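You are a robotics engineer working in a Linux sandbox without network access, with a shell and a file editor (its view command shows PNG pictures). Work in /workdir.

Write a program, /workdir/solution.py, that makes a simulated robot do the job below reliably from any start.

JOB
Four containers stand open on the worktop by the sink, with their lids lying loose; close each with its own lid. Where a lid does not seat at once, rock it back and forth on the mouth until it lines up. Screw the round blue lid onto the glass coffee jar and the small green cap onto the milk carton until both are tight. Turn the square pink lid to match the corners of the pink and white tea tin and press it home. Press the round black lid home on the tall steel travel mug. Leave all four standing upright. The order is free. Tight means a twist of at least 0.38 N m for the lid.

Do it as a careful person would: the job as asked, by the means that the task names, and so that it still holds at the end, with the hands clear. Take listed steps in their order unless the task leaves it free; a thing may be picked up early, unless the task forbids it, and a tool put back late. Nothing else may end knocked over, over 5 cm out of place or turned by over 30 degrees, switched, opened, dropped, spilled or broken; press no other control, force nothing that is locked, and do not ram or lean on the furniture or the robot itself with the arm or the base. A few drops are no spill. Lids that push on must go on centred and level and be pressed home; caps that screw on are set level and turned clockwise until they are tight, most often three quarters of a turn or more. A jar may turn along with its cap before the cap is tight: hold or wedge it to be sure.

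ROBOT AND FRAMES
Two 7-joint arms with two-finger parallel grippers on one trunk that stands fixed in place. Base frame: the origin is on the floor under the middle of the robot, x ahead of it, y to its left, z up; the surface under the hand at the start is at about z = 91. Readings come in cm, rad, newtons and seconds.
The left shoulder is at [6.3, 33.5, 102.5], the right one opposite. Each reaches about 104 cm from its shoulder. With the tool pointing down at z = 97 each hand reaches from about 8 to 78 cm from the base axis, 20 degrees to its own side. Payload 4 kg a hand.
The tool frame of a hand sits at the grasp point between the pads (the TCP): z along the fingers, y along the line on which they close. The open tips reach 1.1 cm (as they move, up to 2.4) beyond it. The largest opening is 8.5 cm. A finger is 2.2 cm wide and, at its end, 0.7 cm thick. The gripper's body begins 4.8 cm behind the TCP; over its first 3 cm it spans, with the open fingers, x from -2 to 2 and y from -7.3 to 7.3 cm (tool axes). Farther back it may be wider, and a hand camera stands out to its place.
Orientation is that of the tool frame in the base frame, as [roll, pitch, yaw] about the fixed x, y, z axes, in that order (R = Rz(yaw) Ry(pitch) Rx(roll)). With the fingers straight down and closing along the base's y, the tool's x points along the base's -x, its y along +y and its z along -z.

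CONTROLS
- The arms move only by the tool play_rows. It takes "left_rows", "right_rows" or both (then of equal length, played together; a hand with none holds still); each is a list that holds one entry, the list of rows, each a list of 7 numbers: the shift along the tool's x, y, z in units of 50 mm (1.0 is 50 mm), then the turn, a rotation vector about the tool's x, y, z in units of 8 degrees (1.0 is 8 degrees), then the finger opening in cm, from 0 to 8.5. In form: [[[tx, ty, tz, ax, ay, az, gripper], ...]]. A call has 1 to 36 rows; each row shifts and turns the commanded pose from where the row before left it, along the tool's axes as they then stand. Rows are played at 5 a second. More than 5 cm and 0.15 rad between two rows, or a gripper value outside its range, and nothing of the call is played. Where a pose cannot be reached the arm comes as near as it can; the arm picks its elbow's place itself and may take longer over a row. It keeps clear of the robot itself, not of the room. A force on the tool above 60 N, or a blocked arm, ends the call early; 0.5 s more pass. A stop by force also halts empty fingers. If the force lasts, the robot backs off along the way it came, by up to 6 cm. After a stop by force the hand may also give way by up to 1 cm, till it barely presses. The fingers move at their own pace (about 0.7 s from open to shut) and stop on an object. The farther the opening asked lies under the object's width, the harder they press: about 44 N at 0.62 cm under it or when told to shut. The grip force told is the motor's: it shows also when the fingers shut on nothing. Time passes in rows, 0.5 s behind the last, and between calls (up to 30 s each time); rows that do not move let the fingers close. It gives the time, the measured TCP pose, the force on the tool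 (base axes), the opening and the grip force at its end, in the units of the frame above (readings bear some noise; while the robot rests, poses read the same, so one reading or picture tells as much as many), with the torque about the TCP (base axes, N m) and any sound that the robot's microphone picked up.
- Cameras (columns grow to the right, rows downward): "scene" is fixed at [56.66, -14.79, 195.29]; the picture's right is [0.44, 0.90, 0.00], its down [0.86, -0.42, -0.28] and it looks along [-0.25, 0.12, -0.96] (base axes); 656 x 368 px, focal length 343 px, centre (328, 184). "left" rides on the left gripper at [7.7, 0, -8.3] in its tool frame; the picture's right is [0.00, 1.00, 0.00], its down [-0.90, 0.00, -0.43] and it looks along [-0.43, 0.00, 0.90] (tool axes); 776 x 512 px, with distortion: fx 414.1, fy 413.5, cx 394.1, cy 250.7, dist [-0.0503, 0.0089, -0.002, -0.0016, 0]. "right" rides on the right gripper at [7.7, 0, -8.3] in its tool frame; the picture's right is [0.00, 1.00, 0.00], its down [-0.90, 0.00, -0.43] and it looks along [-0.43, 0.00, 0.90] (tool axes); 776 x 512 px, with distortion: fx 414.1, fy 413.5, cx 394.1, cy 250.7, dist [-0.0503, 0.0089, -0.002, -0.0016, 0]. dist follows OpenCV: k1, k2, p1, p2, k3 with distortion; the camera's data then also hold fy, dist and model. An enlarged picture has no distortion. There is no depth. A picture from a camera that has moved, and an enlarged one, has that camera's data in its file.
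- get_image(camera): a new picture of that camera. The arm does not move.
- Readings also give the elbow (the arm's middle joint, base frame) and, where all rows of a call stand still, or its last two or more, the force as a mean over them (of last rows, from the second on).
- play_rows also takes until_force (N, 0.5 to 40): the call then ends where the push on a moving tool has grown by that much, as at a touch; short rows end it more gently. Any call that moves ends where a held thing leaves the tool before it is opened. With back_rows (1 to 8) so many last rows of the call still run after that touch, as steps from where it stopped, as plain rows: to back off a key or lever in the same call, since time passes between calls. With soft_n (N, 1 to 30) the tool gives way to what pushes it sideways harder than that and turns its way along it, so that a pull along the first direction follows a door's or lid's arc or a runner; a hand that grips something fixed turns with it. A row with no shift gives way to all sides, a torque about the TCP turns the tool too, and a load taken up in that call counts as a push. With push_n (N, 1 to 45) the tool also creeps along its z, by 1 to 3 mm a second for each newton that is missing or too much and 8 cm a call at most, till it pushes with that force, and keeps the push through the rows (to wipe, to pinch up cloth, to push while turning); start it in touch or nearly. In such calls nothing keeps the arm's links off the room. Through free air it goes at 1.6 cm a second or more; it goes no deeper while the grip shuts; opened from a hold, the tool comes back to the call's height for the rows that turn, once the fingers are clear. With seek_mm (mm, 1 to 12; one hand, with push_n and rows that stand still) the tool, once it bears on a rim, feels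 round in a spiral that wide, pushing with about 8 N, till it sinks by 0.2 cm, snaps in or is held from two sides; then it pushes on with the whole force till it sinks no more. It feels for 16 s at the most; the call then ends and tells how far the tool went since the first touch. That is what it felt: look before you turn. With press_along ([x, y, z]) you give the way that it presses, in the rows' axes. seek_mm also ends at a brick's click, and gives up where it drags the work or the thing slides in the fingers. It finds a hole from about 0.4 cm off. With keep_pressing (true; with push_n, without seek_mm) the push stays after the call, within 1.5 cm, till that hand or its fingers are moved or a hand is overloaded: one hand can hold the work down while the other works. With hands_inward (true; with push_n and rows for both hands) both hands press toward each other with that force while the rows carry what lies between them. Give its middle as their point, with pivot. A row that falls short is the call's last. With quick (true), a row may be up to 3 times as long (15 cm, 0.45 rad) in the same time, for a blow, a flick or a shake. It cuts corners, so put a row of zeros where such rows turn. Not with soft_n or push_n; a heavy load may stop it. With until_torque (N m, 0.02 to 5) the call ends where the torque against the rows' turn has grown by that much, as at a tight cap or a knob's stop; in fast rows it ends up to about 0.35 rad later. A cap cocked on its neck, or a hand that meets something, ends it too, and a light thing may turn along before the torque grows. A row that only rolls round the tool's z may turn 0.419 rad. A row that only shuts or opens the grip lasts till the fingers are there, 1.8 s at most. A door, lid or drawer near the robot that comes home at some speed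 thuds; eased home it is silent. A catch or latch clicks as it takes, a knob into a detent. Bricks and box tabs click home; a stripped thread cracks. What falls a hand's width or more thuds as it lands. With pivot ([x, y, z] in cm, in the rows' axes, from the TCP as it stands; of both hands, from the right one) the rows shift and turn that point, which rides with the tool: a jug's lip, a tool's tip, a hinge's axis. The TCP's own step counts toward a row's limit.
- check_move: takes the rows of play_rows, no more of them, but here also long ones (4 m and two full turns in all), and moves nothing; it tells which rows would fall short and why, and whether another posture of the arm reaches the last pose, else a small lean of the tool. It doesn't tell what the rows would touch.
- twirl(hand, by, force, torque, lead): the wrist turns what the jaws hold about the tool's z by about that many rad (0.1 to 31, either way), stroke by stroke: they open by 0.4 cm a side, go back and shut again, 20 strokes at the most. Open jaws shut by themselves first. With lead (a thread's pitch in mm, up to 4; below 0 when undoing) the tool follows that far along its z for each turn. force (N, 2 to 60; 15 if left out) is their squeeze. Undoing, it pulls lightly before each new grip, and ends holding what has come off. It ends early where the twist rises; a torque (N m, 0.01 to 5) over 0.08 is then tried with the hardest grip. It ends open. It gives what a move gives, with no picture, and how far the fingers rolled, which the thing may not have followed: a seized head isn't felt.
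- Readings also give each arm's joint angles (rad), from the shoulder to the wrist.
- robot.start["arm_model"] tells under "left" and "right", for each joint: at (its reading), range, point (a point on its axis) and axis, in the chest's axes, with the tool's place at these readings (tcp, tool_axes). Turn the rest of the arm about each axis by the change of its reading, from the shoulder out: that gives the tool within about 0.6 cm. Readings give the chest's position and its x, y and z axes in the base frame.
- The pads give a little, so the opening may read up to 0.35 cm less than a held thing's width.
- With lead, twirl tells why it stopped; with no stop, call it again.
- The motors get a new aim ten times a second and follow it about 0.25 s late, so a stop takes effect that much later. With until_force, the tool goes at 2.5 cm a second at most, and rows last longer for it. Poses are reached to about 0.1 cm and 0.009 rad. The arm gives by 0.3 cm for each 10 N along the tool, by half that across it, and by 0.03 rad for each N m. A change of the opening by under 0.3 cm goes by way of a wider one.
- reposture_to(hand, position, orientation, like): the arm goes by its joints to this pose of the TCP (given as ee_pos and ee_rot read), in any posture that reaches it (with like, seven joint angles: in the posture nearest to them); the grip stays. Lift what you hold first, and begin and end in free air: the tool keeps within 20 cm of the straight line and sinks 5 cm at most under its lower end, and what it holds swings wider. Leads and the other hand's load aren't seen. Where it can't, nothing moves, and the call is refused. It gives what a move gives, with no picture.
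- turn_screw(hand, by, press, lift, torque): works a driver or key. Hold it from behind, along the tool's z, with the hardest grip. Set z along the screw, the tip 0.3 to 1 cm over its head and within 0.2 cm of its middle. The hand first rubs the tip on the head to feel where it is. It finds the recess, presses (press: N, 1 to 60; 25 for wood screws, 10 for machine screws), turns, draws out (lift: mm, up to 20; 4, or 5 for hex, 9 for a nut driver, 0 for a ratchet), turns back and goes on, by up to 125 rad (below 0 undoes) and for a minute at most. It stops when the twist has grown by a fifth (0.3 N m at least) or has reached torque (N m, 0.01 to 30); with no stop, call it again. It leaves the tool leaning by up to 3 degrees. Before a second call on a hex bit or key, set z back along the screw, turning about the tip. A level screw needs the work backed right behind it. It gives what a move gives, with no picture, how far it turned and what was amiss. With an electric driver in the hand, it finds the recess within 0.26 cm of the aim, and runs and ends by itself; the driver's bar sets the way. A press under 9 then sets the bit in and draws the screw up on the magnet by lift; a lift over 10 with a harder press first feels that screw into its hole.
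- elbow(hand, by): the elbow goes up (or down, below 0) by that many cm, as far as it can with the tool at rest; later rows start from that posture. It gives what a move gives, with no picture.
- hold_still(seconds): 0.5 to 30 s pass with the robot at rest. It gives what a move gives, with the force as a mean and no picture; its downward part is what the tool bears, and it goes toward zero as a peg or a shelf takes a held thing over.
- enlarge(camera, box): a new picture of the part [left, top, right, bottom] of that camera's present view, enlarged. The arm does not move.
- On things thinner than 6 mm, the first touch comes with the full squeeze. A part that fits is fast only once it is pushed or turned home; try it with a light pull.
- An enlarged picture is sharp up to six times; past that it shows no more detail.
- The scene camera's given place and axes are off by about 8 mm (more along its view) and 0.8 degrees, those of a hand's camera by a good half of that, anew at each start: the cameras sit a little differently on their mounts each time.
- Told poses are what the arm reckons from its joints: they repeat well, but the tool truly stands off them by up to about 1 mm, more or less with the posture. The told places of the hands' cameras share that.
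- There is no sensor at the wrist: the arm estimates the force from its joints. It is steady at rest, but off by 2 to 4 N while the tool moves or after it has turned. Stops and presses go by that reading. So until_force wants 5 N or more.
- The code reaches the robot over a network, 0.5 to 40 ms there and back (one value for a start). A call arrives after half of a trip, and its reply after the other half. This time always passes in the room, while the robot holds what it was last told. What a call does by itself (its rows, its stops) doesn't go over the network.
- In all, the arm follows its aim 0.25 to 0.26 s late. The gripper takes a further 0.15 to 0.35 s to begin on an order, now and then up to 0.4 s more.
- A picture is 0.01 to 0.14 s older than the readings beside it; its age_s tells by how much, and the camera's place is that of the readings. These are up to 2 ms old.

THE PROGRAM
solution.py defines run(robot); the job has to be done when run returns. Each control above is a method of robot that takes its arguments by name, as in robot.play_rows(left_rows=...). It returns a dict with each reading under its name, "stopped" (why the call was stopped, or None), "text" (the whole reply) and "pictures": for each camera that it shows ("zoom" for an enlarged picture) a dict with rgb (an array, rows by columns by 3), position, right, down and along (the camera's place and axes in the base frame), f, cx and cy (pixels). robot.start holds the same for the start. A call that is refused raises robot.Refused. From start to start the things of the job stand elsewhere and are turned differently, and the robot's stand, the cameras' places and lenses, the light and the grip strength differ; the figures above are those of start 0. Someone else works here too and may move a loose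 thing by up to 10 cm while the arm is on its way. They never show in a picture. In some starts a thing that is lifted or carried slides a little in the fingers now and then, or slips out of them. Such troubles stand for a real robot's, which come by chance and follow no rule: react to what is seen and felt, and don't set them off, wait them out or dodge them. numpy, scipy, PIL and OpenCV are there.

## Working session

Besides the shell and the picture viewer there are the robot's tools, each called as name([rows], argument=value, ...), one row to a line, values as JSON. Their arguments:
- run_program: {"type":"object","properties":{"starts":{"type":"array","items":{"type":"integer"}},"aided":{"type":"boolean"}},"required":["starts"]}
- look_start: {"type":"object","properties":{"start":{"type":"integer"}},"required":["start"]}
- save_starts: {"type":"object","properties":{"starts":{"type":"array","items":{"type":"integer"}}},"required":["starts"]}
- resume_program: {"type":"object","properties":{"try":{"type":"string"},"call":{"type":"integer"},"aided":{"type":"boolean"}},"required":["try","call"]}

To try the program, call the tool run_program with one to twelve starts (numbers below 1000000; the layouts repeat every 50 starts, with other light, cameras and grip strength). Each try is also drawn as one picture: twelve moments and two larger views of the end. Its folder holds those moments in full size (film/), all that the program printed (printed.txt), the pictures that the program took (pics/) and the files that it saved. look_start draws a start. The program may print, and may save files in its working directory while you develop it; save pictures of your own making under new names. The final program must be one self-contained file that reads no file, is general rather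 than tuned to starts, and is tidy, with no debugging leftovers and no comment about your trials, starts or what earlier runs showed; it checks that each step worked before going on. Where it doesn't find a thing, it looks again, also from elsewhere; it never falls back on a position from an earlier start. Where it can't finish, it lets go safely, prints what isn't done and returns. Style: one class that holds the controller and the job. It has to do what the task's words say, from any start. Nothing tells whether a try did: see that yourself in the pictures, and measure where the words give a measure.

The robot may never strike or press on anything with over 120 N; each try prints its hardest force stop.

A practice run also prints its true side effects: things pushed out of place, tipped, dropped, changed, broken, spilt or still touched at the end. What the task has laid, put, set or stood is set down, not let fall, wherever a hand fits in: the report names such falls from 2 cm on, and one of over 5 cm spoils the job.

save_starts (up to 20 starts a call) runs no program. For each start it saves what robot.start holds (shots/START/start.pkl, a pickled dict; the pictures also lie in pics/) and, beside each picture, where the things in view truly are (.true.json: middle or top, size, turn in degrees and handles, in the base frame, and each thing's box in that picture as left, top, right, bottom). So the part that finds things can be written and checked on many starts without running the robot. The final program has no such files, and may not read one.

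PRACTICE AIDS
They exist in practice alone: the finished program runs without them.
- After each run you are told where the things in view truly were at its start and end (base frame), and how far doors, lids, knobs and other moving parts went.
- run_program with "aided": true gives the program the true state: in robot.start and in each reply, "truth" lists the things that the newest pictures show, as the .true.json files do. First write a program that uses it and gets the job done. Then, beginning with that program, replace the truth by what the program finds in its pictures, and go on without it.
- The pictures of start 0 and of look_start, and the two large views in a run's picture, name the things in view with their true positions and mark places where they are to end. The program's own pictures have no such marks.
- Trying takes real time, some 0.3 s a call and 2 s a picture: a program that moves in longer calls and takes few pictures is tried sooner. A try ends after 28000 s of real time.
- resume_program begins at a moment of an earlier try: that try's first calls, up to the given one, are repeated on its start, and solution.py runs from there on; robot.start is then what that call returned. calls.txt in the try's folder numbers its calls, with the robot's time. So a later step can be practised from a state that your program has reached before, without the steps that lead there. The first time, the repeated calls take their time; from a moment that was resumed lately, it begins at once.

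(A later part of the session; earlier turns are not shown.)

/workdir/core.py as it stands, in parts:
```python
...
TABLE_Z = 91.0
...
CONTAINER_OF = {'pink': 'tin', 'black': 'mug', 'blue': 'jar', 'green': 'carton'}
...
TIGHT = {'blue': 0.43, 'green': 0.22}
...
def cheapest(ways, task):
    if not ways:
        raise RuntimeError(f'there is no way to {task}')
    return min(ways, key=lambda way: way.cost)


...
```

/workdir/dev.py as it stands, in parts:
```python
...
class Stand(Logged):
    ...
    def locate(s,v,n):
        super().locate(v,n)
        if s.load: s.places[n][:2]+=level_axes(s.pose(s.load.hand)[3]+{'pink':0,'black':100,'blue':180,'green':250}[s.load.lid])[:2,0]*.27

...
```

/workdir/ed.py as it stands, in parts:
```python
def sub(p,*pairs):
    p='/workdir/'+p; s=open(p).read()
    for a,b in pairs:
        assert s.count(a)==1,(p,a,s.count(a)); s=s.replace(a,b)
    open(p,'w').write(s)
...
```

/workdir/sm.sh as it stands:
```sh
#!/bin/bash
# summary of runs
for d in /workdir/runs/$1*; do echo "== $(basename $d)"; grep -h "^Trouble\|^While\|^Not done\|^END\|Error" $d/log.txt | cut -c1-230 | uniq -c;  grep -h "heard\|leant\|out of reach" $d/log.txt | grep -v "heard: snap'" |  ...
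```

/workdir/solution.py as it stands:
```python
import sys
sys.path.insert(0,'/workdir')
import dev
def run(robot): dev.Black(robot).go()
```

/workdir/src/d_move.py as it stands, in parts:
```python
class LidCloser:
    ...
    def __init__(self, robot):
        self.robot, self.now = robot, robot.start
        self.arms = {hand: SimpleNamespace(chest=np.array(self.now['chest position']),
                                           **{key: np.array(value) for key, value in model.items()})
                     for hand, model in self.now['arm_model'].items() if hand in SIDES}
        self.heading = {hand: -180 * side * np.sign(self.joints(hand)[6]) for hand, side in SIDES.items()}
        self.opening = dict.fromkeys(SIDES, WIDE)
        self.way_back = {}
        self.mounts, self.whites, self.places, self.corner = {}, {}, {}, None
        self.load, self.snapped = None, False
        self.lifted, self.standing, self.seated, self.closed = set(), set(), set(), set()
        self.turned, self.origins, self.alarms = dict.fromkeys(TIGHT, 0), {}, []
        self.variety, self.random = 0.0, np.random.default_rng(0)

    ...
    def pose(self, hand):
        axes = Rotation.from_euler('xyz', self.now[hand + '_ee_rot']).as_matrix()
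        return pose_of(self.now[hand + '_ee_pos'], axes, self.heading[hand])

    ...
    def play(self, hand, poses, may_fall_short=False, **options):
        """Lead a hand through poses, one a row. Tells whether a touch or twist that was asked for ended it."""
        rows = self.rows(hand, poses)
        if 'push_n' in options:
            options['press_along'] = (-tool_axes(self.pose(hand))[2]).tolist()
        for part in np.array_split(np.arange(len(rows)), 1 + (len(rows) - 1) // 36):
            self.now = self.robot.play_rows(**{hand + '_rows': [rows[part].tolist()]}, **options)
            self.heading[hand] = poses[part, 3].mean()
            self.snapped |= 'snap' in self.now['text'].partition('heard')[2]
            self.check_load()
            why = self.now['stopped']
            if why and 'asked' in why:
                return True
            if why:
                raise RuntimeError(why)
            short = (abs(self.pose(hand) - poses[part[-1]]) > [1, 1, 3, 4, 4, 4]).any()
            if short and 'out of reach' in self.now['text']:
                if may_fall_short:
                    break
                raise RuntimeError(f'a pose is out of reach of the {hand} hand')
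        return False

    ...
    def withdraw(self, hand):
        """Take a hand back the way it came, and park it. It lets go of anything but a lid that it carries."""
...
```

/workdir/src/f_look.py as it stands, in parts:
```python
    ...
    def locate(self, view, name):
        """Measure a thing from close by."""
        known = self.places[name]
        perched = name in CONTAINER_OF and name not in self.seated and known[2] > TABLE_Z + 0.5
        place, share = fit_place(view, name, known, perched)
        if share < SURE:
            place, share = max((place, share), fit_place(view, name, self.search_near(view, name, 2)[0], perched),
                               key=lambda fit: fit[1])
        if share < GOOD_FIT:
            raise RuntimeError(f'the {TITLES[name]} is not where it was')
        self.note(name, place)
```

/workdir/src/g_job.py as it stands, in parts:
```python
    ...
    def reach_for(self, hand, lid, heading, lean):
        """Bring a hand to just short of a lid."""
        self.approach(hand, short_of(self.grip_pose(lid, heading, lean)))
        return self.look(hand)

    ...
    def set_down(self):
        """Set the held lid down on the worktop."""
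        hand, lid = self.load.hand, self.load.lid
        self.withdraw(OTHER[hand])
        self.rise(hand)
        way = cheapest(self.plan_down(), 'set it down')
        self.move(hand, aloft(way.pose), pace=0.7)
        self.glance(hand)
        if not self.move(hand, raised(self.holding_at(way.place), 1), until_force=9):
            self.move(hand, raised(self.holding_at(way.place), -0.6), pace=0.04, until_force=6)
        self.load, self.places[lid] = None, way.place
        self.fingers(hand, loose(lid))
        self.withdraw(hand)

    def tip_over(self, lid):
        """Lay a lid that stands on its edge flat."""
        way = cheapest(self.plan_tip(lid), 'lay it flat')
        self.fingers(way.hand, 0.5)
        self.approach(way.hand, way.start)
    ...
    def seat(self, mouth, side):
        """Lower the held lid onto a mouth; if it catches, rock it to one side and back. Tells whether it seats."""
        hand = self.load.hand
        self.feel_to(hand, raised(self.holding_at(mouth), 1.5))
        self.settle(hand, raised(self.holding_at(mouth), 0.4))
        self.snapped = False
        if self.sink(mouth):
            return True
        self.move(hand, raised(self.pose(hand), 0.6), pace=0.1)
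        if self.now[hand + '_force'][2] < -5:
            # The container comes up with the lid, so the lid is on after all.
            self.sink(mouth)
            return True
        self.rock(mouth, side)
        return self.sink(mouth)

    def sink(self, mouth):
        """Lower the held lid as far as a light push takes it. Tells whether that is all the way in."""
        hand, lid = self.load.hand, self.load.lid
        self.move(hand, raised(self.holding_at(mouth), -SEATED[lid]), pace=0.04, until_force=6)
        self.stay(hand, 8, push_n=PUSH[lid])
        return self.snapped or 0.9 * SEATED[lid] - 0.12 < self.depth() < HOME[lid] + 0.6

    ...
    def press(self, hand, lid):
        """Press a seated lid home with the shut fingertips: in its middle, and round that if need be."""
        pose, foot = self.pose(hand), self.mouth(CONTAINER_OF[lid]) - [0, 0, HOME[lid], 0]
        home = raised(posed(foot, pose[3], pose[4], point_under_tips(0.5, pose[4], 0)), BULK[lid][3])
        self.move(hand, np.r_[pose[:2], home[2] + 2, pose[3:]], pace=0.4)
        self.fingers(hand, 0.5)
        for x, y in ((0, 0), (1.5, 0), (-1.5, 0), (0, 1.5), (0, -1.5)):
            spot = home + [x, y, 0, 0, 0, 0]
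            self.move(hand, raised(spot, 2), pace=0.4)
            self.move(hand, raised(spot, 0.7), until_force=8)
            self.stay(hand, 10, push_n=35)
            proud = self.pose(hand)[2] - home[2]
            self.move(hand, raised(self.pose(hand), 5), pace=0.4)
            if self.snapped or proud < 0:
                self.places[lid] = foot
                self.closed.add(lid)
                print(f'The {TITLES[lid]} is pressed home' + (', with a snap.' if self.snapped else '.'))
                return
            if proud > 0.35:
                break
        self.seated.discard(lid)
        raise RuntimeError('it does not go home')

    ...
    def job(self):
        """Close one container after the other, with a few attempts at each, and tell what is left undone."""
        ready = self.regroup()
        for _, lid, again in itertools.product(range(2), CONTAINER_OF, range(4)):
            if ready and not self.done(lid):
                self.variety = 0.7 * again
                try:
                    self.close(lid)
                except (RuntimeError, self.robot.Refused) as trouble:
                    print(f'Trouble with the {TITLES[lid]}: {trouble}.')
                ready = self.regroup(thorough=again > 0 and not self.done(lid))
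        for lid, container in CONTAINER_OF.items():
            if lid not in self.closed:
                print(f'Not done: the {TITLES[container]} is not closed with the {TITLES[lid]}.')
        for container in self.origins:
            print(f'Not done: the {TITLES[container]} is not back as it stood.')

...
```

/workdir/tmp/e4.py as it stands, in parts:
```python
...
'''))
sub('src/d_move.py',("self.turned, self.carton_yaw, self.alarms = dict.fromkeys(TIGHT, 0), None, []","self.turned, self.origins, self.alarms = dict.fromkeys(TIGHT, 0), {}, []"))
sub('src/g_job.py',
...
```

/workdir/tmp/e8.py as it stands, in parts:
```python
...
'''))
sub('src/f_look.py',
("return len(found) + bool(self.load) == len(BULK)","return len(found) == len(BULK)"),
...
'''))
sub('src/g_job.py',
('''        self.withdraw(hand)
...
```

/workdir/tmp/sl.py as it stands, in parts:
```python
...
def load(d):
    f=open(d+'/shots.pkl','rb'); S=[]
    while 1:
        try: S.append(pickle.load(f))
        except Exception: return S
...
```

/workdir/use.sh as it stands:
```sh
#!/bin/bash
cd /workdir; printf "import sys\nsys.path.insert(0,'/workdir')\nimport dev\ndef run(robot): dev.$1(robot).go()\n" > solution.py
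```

```bash
cd /workdir && python - <<'E'
from ed import *
sub('src/d_move.py',
("        self.load, self.snapped = None, False\n","        self.lid, self.load = None, None\n"),
("        self.lifted, self.standing, self.seated, self.closed = set(), set(), set(), set()\n",
 "        self.lifted, self.standing, self.seated, self.snapped, self.closed = set(), set(), set(), set(), set()\n"),
("""            self.snapped |= 'snap' in self.now['text'].partition('heard')[2]
""","""            if 'snap' in self.now['text'].partition('heard')[2]:
                self.snapped.add(self.lid)
"""))
sub('src/g_job.py',
("        self.snapped = False\n","        self.snapped.discard(self.load.lid)\n"),
("        return self.snapped or 0.9","        return lid in self.snapped or 0.9"),
("""        \"\"\"Press a seated lid home with the shut fingertips: in its middle, and round that if need be.\"\"\"
""","""        \"\"\"Press a seated lid home with the shut fingertips: in its middle, and round that if need be.

        A leaning hand presses less hard, so that its wrist does not give way.
        \"\"\"
"""),
("push_n=35)","push_n=float(35 * np.cos(np.radians(pose[4]))))"),
("            if self.snapped or proud < 0:","            if lid in self.snapped or proud < 0:"),
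("(', with a snap.' if self.snapped else '.')","(', with a snap.' if lid in self.snapped else '.')"),
("""            self.withdraw(hand)
        if lid in TIGHT and lid not in self.closed:""","""            self.withdraw(hand)
        elif lid not in TIGHT:
            way = cheapest(self.plan_set(lid), 'reach it')
            self.locate(self.reach_for(way.hand, lid, way.heading, way.lean), lid)
            self.press(way.hand, lid)
        if lid in TIGHT and lid not in self.closed:"""),
("""                self.variety = 0.7 * again
""","""                self.lid, self.variety = lid, 0.7 * again
"""))
sub('src/f_look.py',
("perched = name in CONTAINER_OF and name not in self.seated and known[2] > TABLE_Z + 0.5",
 "perched = name in CONTAINER_OF and name not in self.seated & set(TIGHT) and known[2] > TABLE_Z + 0.5"))
E
./build.sh
cat >> dev.py <<'E'

class Presses(Logged):
    """Only the push-on lids, at a forced lean; optionally the first press is cut off."""
    lean=None; cut=False
    def plan_set(s,lid):
        w=super().plan_set(lid)
        return ([x for x in w if x.lean==s.lean and x.direct] if lid not in s.seated else []) or w
    def press(s,hand,lid):
        s.did=getattr(s,'did',[])
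        if s.cut and lid not in s.did: s.did.append(lid); raise RuntimeError('pretend')
        super().press(hand,lid)
    def done(s,lid): return lid in TIGHT or super().done(lid)
class P52(Presses): lean=52
class P42(Presses): lean=42
class PCut(Presses): cut=True
E
cat tmp/mixed.txt; python - <<'E'
import json,glob
for s in range(20):
    for f in glob.glob(f'/workdir/shots/{s}/pics/*scene.true.json'):
        T=json.load(open(f)); T=T if isinstance(T,list) else T.get('things',T)
        print(s,[(t['name'],t['centre'][:2]) for t in T if t['name'] in('coffee jar','travel mug','tea tin')])
E
```

```text
1602 core.py
62.3 -22.3 Stand
45.2 0.9 Stand
58.0 -12.5 Moved
50.4 -15.6 Moved
0 [('coffee jar', [38.0, 4.4]), ('tea tin', [58.0, -27.3]), ('travel mug', [53.8, 5.3])]
1 [('coffee jar', [58.2, -14.0]), ('tea tin', [66.6, -29.8]), ('travel mug', [75.1, 22.8])]
2 [('coffee jar', [52.2, -19.3]), ('tea tin', [70.6, -18.1]), ('travel mug', [51.3, 22.2])]
3 [('coffee jar', [58.0, -12.5]), ('tea tin', [66.1, -24.7]), ('travel mug', [51.5, 23.3])]
4 [('coffee jar', [46.3, -1.9]), ('tea tin', [55.3, -19.7]), ('travel mug', [61.4, 16.3])]
5 [('coffee jar', [40.2, -7.8]), ('tea tin', [39.2, -22.7]), ('travel mug', [46.4, 5.0])]
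6 [('coffee jar', [62.3, -22.3]), ('tea tin', [62.1, -34.3]), ('travel mug', [61.3, 8.6])]
7 [('coffee jar', [45.5, -7.7]), ('tea tin', [48.0, -24.1]), ('travel mug', [60.8, 8.9])]
8 [('coffee jar', [50.4, -15.6]), ('tea tin', [66.4, -26.2]), ('travel mug', [59.8, 7.7])]
9 [('coffee jar', [49.1, -9.2]), ('tea tin', [53.0, -34.7]), ('travel mug', [46.5, 21.1])]
10 [('coffee jar', [72.1, -0.3]), ('tea tin', [66.2, -34.6]), ('travel mug', [53.8, 1.0])]
11 [('coffee jar', [62.3, 9.8]), ('tea tin', [57.7, -13.7]), ('travel mug', [59.9, 24.7])]
12 [('coffee jar', [41.4, -16.1]), ('tea tin', [55.0, -15.4]), ('travel mug', [60.7, 12.3])]
13 [('coffee jar', [45.2, 0.9]), ('tea tin', [58.5, -26.4]), ('travel mug', [50.9, 26.5])]
14 [('coffee jar', [48.3, -11.1]), ('tea tin', [54.0, -26.0]), ('travel mug', [56.4, 20.2])]
15 [('coffee jar', [65.3, -1.2]), ('tea tin', [58.9, -24.4]), ('travel mug', [53.8, 12.8])]
16 [('coffee jar', [61.2, -11.8]), ('tea tin', [62.6, -28.0]), ('travel mug', [63.9, 18.1])]
17 [('coffee jar', [43.5, -10.2]), ('tea tin', [60.9, -21.1]), ('travel mug', [52.3, 7.4])]
18 [('coffee jar', [58.3, 6.8]), ('tea tin', [53.6, -26.0]), ('travel mug', [67.0, 20.3])]
19 [('coffee jar', [65.9, -1.1]), ('tea tin', [55.0, -23.6]), ('travel mug', [64.5, 25.7])]
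```

```bash
cd /workdir && printf "66.0 5.7 P42\n58.2 -14.0 P52\n62.3 9.8 P52\n58.3 6.8 P42\n62.3 -22.3 PCut\n72.1 -0.3 PCut\n65.9 -1.1 PCut\n61.2 -11.8 P52\n" > tmp/mixed.txt && ./use.sh Mixed
```

```text
(no output)
```

run_program(starts=[24,1,11,18,6,10,19,16], aided=true)

```text
start 24: the program ran to its end; ended at 519 s after 269 calls; force stops 0; side effects: none; picture: runs/031_start24/film.png
truly, at the start (base frame, cm): coffee jar middle [66.0, 5.7, 99.1], turned -5.0 degrees; tea tin middle [53.9, -22.2, 96.6], turned -87.0 degrees; long life milk carton middle [49.0, -8.4, 101.1], turned -20.0 degrees; travel mug middle [78.5, 17.6, 98.6], turned -63.0 degrees; lid middle [38.0, 21.0, 92.5], turned 90.0 degrees; lid middle [40.0, -23.0, 91.9], turned 90.0 degrees; lid middle [38.0, -9.0, 92.3], turned 90.0 degrees; lid middle [38.0, 5.0, 91.5], turned 90.0 degrees
truly, at the end (base frame, cm): coffee jar middle [66.0, 5.7, 99.1], turned -5.0 degrees; tea tin middle [53.8, -21.9, 96.6], turned -87.0 degrees; long life milk carton middle [49.0, -8.4, 101.1], turned -20.0 degrees; travel mug middle [78.5, 17.6, 98.6], turned -63.0 degrees; lid middle [53.8, -21.9, 101.7], turned 4.0 degrees
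truly, parts that move: washing-up liquid pump slides from 0 (shut) to 13 (open) mm: -0 at the start, -0 to -0 on the way, -0 at the end; top left service counter drawer slides from 0 (shut) to 475 (open) mm: 0 at the start, 0 to 0 on the way, 0 at the end; second left service counter drawer slides from 0 (shut) to 475 (open) mm: 0 at the start, 0 to 0 on the way, 0 at the end

start 1: the program ran to its end; ended at 273 s after 148 calls; force stops 0; side effects: none; picture: runs/031_start1/film.png
truly, at the start (base frame, cm): coffee jar middle [58.2, -14.0, 99.1], turned -150.0 degrees; tea tin middle [66.6, -29.8, 96.6], turned -22.0 degrees; long life milk carton middle [55.0, -1.7, 101.1], turned -78.0 degrees; travel mug middle [75.1, 22.8, 98.6], turned -33.0 degrees; lid middle [38.0, 21.0, 92.5], turned 90.0 degrees; lid middle [40.0, -23.0, 91.9], turned 90.0 degrees; lid middle [38.0, -9.0, 92.3], turned 90.0 degrees; lid middle [38.0, 5.0, 91.5], turned 90.0 degrees
truly, at the end (base frame, cm): coffee jar middle [58.2, -14.0, 99.1], turned -150.0 degrees; tea tin middle [66.6, -29.8, 96.6], turned -22.0 degrees; long life milk carton middle [55.0, -1.7, 101.1], turned -78.0 degrees; travel mug middle [75.1, 22.8, 98.6], turned -33.0 degrees
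truly, parts that move: washing-up liquid pump slides from 0 (shut) to 13 (open) mm: -0 at the start, -0 to -0 on the way, -0 at the end; tap spout turns from 0 (shut) to 60 (open) degrees: 0 at the start, 0 to 0 on the way, 0 at the end; top left service counter drawer slides from 0 (shut) to 475 (open) mm: 0 at the start, 0 to 0 on the way, 0 at the end; second left service counter drawer slides from 0 (shut) to 475 (open) mm: 0 at the start, 0 to 0 on the way, 0 at the end

start 11: the program ran to its end; ended at 246 s after 135 calls; force stops 0; side effects: none; picture: runs/031_start11/film.png
truly, at the start (base frame, cm): coffee jar middle [62.3, 9.8, 99.1], turned -64.0 degrees; tea tin middle [57.7, -13.7, 96.6], turned 150.0 degrees; long life milk carton middle [43.9, 7.4, 101.1], turned 157.0 degrees; travel mug middle [59.9, 24.7, 98.6], turned 11.0 degrees; lid middle [33.0, -9.0, 92.3], turned 90.0 degrees; lid middle [33.0, 21.0, 92.5], turned 90.0 degrees; lid middle [35.0, -23.0, 91.9], turned 90.0 degrees; lid middle [33.0, 5.0, 91.5], turned 90.0 degrees; washing-up liquid pump middle [67.5, -20.0, 109.4], slid to -0.0 (shut 0.0, open 1.3); lid middle [72.8, 0.0, 112.0], turned 90.0 degrees; washing-up liquid middle [68.6, -20.0, 98.6], turned 90.0 degrees
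truly, at the end (base frame, cm): coffee jar middle [62.3, 9.8, 99.1], turned -64.0 degrees; tea tin middle [57.8, -13.7, 96.6], turned 150.0 degrees; long life milk carton middle [43.9, 7.4, 101.1], turned 157.0 degrees; travel mug middle [59.9, 24.7, 98.6], turned 11.0 degrees; tap spout middle [70.0, -61.0, 118.2], turned to 0.0 degrees (shut 0.0, open 60.0); lid middle [59.9, 24.7, 107.0], turned 135.0 degrees
truly, parts that move: washing-up liquid pump slides from 0 (shut) to 13 (open) mm: -0 at the start, -0 to -0 on the way, -0 at the end; tap spout turns from 0 (shut) to 60 (open) degrees: 0 at the start, 0 to 0 on the way, 0 at the end; top left service counter drawer slides from 0 (shut) to 475 (open) mm: 0 at the start, 0 to 0 on the way, 0 at the end; second left service counter drawer slides from 0 (shut) to 475 (open) mm: 0 at the start, 0 to 0 on the way, 0 at the end

start 18: the program ran to its end; ended at 253 s after 146 calls; force stops 0; side effects: none; picture: runs/031_start18/film.png
truly, at the start (base frame, cm): coffee jar middle [58.3, 6.8, 99.1], turned -46.0 degrees; tea tin middle [53.6, -26.0, 96.6], turned 7.0 degrees; long life milk carton middle [62.1, -11.3, 101.1], turned 100.0 degrees; travel mug middle [67.0, 20.3, 98.6], turned 111.0 degrees; lid middle [33.0, -9.0, 92.3], turned 90.0 degrees; lid middle [33.0, 21.0, 92.5], turned 90.0 degrees; lid middle [35.0, -23.0, 91.9], turned 90.0 degrees; lid middle [33.0, 5.0, 91.5], turned 90.0 degrees; washing-up liquid pump middle [71.7, -26.1, 109.4], slid to -0.0 (shut 0.0, open 1.3)
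truly, at the end (base frame, cm): coffee jar middle [58.3, 6.8, 99.1], turned -46.0 degrees; tea tin middle [54.0, -26.1, 96.6], turned 7.0 degrees; long life milk carton middle [62.1, -11.3, 101.1], turned 100.0 degrees; travel mug middle [67.0, 20.3, 98.6], turned 111.0 degrees; lid middle [54.0, -26.1, 101.7], turned 7.0 degrees; tap spout middle [70.0, -61.0, 118.2], turned to 0.0 degrees (shut 0.0, open 60.0)
truly, parts that move: washing-up liquid pump slides from 0 (shut) to 13 (open) mm: -0 at the start, -0 to -0 on the way, -0 at the end; tap spout turns from 0 (shut) to 60 (open) degrees: 0 at the start, 0 to 0 on the way, 0 at the end; top left service counter drawer slides from 0 (shut) to 475 (open) mm: 0 at the start, 0 to 0 on the way, 0 at the end; second left service counter drawer slides from 0 (shut) to 475 (open) mm: 0 at the start, 0 to 0 on the way, 0 at the end

start 6: the program ran to its end; ended at 690 s after 449 calls; force stops 0; side effects: none; picture: runs/031_start6/film.png
truly, at the start (base frame, cm): coffee jar middle [62.3, -22.3, 99.1], turned -135.0 degrees; tea tin middle [62.1, -34.3, 96.6], turned 112.0 degrees; long life milk carton middle [47.1, 1.3, 101.1], turned 150.0 degrees; travel mug middle [61.3, 8.6, 98.6], turned -151.0 degrees; lid middle [33.0, -14.0, 92.3], turned 90.0 degrees; lid middle [33.0, 16.0, 92.5], turned 90.0 degrees; lid middle [35.0, -28.0, 91.9], turned 90.0 degrees; lid middle [33.0, 0.0, 91.5], turned 90.0 degrees; washing-up liquid pump middle [71.7, -32.5, 109.4], slid to -0.0 (shut 0.0, open 1.3)
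truly, at the end (base frame, cm): coffee jar middle [62.3, -22.3, 99.1], turned -135.0 degrees; tea tin middle [62.1, -34.3, 96.6], turned 112.0 degrees; long life milk carton middle [47.1, 1.3, 101.1], turned 150.0 degrees; travel mug middle [61.3, 8.6, 98.6], turned -151.0 degrees; lid middle [62.1, -34.3, 101.8], turned 22.0 degrees
truly, parts that move: washing-up liquid pump slides from 0 (shut) to 13 (open) mm: -0 at the start, -0 to -0 on the way, -0 at the end; tap spout turns from 0 (shut) to 60 (open) degrees: 0 at the start, 0 to 0 on the way, 0 at the end; top left service counter drawer slides from 0 (shut) to 475 (open) mm: 0 at the start, 0 to 0 on the way, 0 at the end; second left service counter drawer slides from 0 (shut) to 475 (open) mm: 0 at the start, 0 to 0 on the way, 0 at the end

start 10: the program ran to its end; ended at 657 s after 434 calls; force stops 0; side effects: none; picture: runs/031_start10/film.png
truly, at the start (base frame, cm): coffee jar middle [72.1, -0.3, 99.1], turned -155.0 degrees; tea tin middle [66.2, -34.6, 96.6], turned -63.0 degrees; long life milk carton middle [66.5, -16.3, 101.1], turned -5.0 degrees; travel mug middle [53.8, 1.0, 98.6], turned 80.0 degrees; lid middle [38.0, -14.0, 92.3], turned 90.0 degrees; lid middle [40.0, -28.0, 91.9], turned 90.0 degrees; lid middle [38.0, 0.0, 91.5], turned 90.0 degrees
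truly, at the end (base frame, cm): coffee jar middle [72.1, -0.3, 99.1], turned -155.0 degrees; tea tin middle [66.2, -34.6, 96.6], turned -63.0 degrees; long life milk carton middle [66.5, -16.3, 101.1], turned -5.0 degrees; travel mug middle [53.8, 1.0, 98.6], turned 80.0 degrees
truly, parts that move: washing-up liquid pump slides from 0 (shut) to 13 (open) mm: -0 at the start, -0 to -0 on the way, -0 at the end; tap spout turns from 0 (shut) to 60 (open) degrees: 0 at the start, 0 to 0 on the way, 0 at the end; top left service counter drawer slides from 0 (shut) to 475 (open) mm: 0 at the start, 0 to 0 on the way, 0 at the end; second left service counter drawer slides from 0 (shut) to 475 (open) mm: 0 at the start, 0 to 0 on the way, 0 at the end; tap lever turns from 0 (shut) to 40 (open) degrees: -0 at the start, -0 to -0 on the way, -0 at the end

start 19: the program ran to its end; ended at 688 s after 450 calls; force stops 0; side effects: none; picture: runs/031_start19/film.png
truly, at the start (base frame, cm): coffee jar middle [65.9, -1.1, 99.1], turned -178.0 degrees; tea tin middle [55.0, -23.6, 96.6], turned 52.0 degrees; long life milk carton middle [77.2, 25.7, 101.1], turned 112.0 degrees; travel mug middle [64.5, 25.7, 98.6], turned -101.0 degrees; lid middle [38.0, -9.0, 92.3], turned 90.0 degrees; lid middle [38.0, 21.0, 92.5], turned 90.0 degrees; lid middle [40.0, -23.0, 91.9], turned 90.0 degrees; lid middle [38.0, 5.0, 91.5], turned 90.0 degrees
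truly, at the end (base frame, cm): coffee jar middle [65.9, -1.1, 99.1], turned -178.0 degrees; tea tin middle [55.0, -23.7, 96.6], turned 51.0 degrees; long life milk carton middle [77.2, 25.7, 101.1], turned 112.0 degrees; travel mug middle [64.5, 25.7, 98.6], turned -101.0 degrees; lid middle [55.1, -23.6, 101.8], turned 51.0 degrees
truly, parts that move: washing-up liquid pump slides from 0 (shut) to 13 (open) mm: -0 at the start, -0 to -0 on the way, -0 at the end; tap spout turns from 0 (shut) to 60 (open) degrees: 0 at the start, 0 to 0 on the way, 0 at the end

start 16: the program ran to its end; ended at 693 s after 433 calls; force stops 0; side effects: none; picture: runs/031_start16/film.png
truly, at the start (base frame, cm): coffee jar middle [61.2, -11.8, 99.1], turned 156.0 degrees; tea tin middle [62.6, -28.0, 96.6], turned -134.0 degrees; long life milk carton middle [56.3, 2.8, 101.1], turned -169.0 degrees; travel mug middle [63.9, 18.1, 98.6], turned 59.0 degrees; lid middle [33.0, -9.0, 92.3], turned 90.0 degrees; lid middle [35.0, -23.0, 91.9], turned 90.0 degrees; lid middle [33.0, 21.0, 92.5], turned 90.0 degrees; lid middle [33.0, 5.0, 91.5], turned 90.0 degrees; washing-up liquid pump middle [71.7, -25.3, 109.4], slid to -0.0 (shut 0.0, open 1.3)
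truly, at the end (base frame, cm): coffee jar middle [61.2, -11.8, 99.1], turned 156.0 degrees; tea tin middle [62.7, -27.9, 96.6], turned -135.0 degrees; long life milk carton middle [56.3, 2.8, 101.1], turned -169.0 degrees; travel mug middle [63.9, 18.1, 98.6], turned 59.0 degrees; tap spout middle [70.0, -61.0, 118.2], turned to 0.0 degrees (shut 0.0, open 60.0)
truly, parts that move: washing-up liquid pump slides from 0 (shut) to 13 (open) mm: -0 at the start, -0 to -0 on the way, -0 at the end; tap spout turns from 0 (shut) to 60 (open) degrees: 0 at the start, 0 to 0 on the way, 0 at the end; top left service counter drawer slides from 0 (shut) to 475 (open) mm: 0 at the start, 0 to 0 on the way, 0 at the end; second left service counter drawer slides from 0 (shut) to 475 (open) mm: 0 at the start, 0 to 0 on the way, 0 at the end; tap lever turns from 0 (shut) to 40 (open) degrees: -0 at the start, -0 to -0 on the way, -0 at the end
```

```bash
cd /workdir && ./sm.sh 031 | grep -v "Not done"; grep -h "press [lr] \|pressed" runs/031*/log.txt | sed 's/\[ */[/g; s/  */ /g' | cut -c1-220; for s in 6 10 19; do grep -B1 "NOTE locate \(pink\|black\)" runs/031_start$s/log.txt; done
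```

```text
== 031_start1
      1 END closed {'black', 'pink'} real 446 robot 273.1 {'pink': 100.9, 'black': 105.5, 'blue': 91.0, 'green': 91.0}
== 031_start10
      1 Trouble with the pink lid: pretend.
      3 Trouble with the pink lid: there is no way to reach it.
      1 Trouble with the black lid: pretend.
      4 Trouble with the pink lid: there is no way to reach it.
      1 END closed {'black'} real 1025 robot 657.3 {'pink': 100.9, 'black': 105.5, 'blue': 91.0, 'green': 91.0}
== 031_start11
      1 END closed {'black', 'pink'} real 412 robot 246.3 {'pink': 100.8, 'black': 105.5, 'blue': 91.0, 'green': 91.0}
== 031_start16
      1 Trouble with the pink lid: it slipped out of the fingers.
      1 Trouble with the pink lid: it does not go home.
      6 Trouble with the pink lid: there is no way to pick it up.
      1 END closed {'black'} real 1100 robot 692.6 {'pink': 100.7, 'black': 105.5, 'blue': 91.0, 'green': 91.0}
39 80.1 job/close/put/approach/move  pink[38.4, -25.8, 91.9]y78t0z91.0 ['heard: thud', 'stopped in row 8 (right hand): the held thing left the tool; ']
== 031_start18
      1 END closed {'black', 'pink'} real 423 robot 253.2 {'pink': 100.8, 'black': 105.5, 'blue': 91.0, 'green': 91.0}
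== 031_start19
      1 Trouble with the pink lid: pretend.
      3 Trouble with the pink lid: there is no way to reach it.
      1 Trouble with the black lid: pretend.
      4 Trouble with the pink lid: there is no way to reach it.
      1 END closed {'black'} real 1091 robot 687.9 {'pink': 100.9, 'black': 105.5, 'blue': 91.0, 'green': 91.0}
== 031_start24
      1 Trouble with the pink lid: it does not seat.
      1 END closed {'pink', 'black'} real 914 robot 519.2 {'pink': 100.8, 'black': 105.5, 'blue': 91.0, 'green': 91.0}
== 031_start6
      1 Trouble with the pink lid: pretend.
      3 Trouble with the pink lid: there is no way to reach it.
      1 Trouble with the black lid: pretend.
      4 Trouble with the pink lid: there is no way to reach it.
      1 END closed {'black'} real 1087 robot 689.7 {'pink': 100.9, 'black': 105.5, 'blue': 91.0, 'green': 91.0}
55 114.2 job/close/press r [66.06 -31.17 105.02 67.61 52.77 -0.61] F [-2.7, -1.6, 21.8] T [-0.03, -0.15, 0.1] w 0.55 pink[66.7, -29.9, 101.8]y68t0z100.9 
The pink lid is pressed home, with a snap.
122 233.5 job/close/press l [73.68 23.15 110.84 -15. 53.92 0.42] F [-0.1, 0.4, 21.0] T [-0.12, 0.29, -0.14] w 0.45 mug[75.1, 22.8, 98.7]y-33t0z91.0 black[75.2, 22.8, 107.0]y165t0z105.5 ['heard: snap']
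The black lid is pressed home, with a snap.
261 415.8 job/close/press l [53.64 1.59 111.15 -75.13 33.41 0.84] F [-4.9, 3.1, 29.4] T [-0.09, 0.17, 0.01] w 0.43 mug[53.8, 1.0, 98.7]y80t0z91.0 black[53.9, 1.0, 107.0]y105t0z105.5 ['heard: snap']
The black lid is pressed home, with a snap.
54 111.7 job/close/press r [57.49 -13.45 105.25 -29.87 23.21 1.03] F [-6.4, -5.2, 35.2] T [0.05, 0.35, 0.06] w 0.36 pink[57.8, -13.7, 101.7]y-30t0z100.8 ['heard: snap']
The pink lid is pressed home, with a snap.
110 208.8 job/close/press l [58.82 25.64 110.84 -44.98 53.11 0.3 ] F [-4.0, 0.8, 19.3] T [-0.43, 0.01, 0.26] w 0.44 black[59.9, 24.7, 107.0]y135t0z105.5 ['heard: snap']
The black lid is pressed home, with a snap.
89 179.6 job/close/press r [61.58 -29.08 105.58 45.45 53.69 -0.5 ] F [-2.9, -0.6, 21.1] T [-0.01, 0.03, 0.02] w 0.41 tin[62.7, -27.9, 96.6]y-135t0z91.0 pink[62.5, -28.2, 102.4]y45t13z100.6 
259 444.1 job/close/press r [62.61 17.67 110.78 15.23 54.72 0.32] F [-3.0, -1.5, 20.4] T [-0.06, -0.19, -0.1] w 0.56 mug[64.0, 18.2, 98.7]y59t0z91.0 black[64.0, 18.2, 107.0]y15t0z105.5 ['heard: snap']
The black lid is pressed home, with a snap.
61 117.3 job/close/press r [52.99 -26.18 105.06 6.88 43.43 0.07] F [-5.2, -0.1, 25.8] T [-0.01, 0.06, 0.21] w 0.6 tin[54.2, -26.1, 96.6]y7t0z91.0 pink[54.2, -26.1, 101.7]y7t0z100.8 ['heard: snap']
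The pink lid is pressed home, with a snap.
120 213.1 job/close/press l [66.26 21.1 111.03 -44.77 43.2 0.65] F [-4.0, 0.0, 25.5] T [-0.06, 0.08, 0.17] w 0.36 black[67.0, 20.3, 107.0]y136t0z105.5 ['heard: snap']
The black lid is pressed home, with a snap.
277 438.5 job/close/press l [64.16 26.21 111.13 -59.92 32.72 1.09] F [-1.0, 1.3, 29.6] T [0.04, 0.33, 0.02] w 0.4 black[64.5, 25.7, 107.0]y134t0z105.5 ['heard: snap']
The black lid is pressed home, with a snap.
177 361.9 job/close/press r [52.92 -22.23 105.09 3.23 42.91 0.15] F [-9.2, 0.2, 25.0] T [-0.1, -0.19, -0.01] w 0.27 tin[53.9, -21.9, 96.7]y-87t1z91.0 pink[53.9, -21.9, 101.7]y4t1z100.8 ['heard: snap']
The pink lid is pressed home, with a snap.
243 478.1 job/close/press l [77.52 17.79 111.02 -15.13 44.81 -0.06] F [-5.0, 2.5, 25.2] T [-0.32, -0.18, -0.15] w 0.47 mug[78.5, 17.6, 98.7]y-63t0z91.0 black[78.6, 17.6, 107.0]y165t0z105.5 ['heard: snap']
The black lid is pressed home, with a snap.
276 446.2 job/close/press l [60.96 8.73 111.18 -29.94 23.89 0.19] F [-2.9, 2.4, 32.7] T [0.21, 0.31, 0.1] w 0.4 black[61.4, 8.6, 107.0]y127t0z105.5 ['heard: snap']
The black lid is pressed home, with a snap.
FIT pink 0.99 [ 35.05 -28.03  91.     0.03]
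NOTE locate pink [ 35.05 -28.03  91.     0.03] err [ 0.05 -0.03  0.    0.03]
--
FIT black 0.89 [32.97 15.97 91.   -0.  ]
NOTE locate black [32.97 15.97 91.   -0.  ] err [-0.03 -0.03  0.    0.  ]
--
FIT black 0.94 [ 61.35   8.58 105.81   0.  ]
NOTE locate black [ 61.35   8.58 105.81   0.  ] err [ 0.05 -0.02  0.11 -0.  ]
FIT pink 0.94 [ 40.03 -28.01  91.     0.5 ]
NOTE locate pink [ 40.03 -28.01  91.     0.5 ] err [ 0.03 -0.01 -0.    0.5 ]
--
FIT black 0.81 [38.02 15.96 91.   -0.  ]
NOTE locate black [38.02 15.96 91.   -0.  ] err [ 0.02 -0.04 -0.   -0.  ]
--
FIT black 1.0 [ 53.82   1.01 105.81  -0.  ]
NOTE locate black [ 53.82   1.01 105.81  -0.  ] err [ 0.02  0.01  0.11 -0.  ]
FIT pink 0.96 [ 39.96 -23.04  91.     0.35]
NOTE locate pink [ 39.96 -23.04  91.     0.35] err [-0.04 -0.04  0.    0.35]
--
FIT black 0.89 [38.02 20.97 91.    0.  ]
NOTE locate black [38.02 20.97 91.    0.  ] err [ 0.02 -0.03  0.   -0.  ]
--
FIT black 0.92 [ 64.49  25.71 105.82   0.  ]
NOTE locate black [ 64.49  25.71 105.82   0.  ] err [-0.01  0.01  0.12 -0.  ]
```

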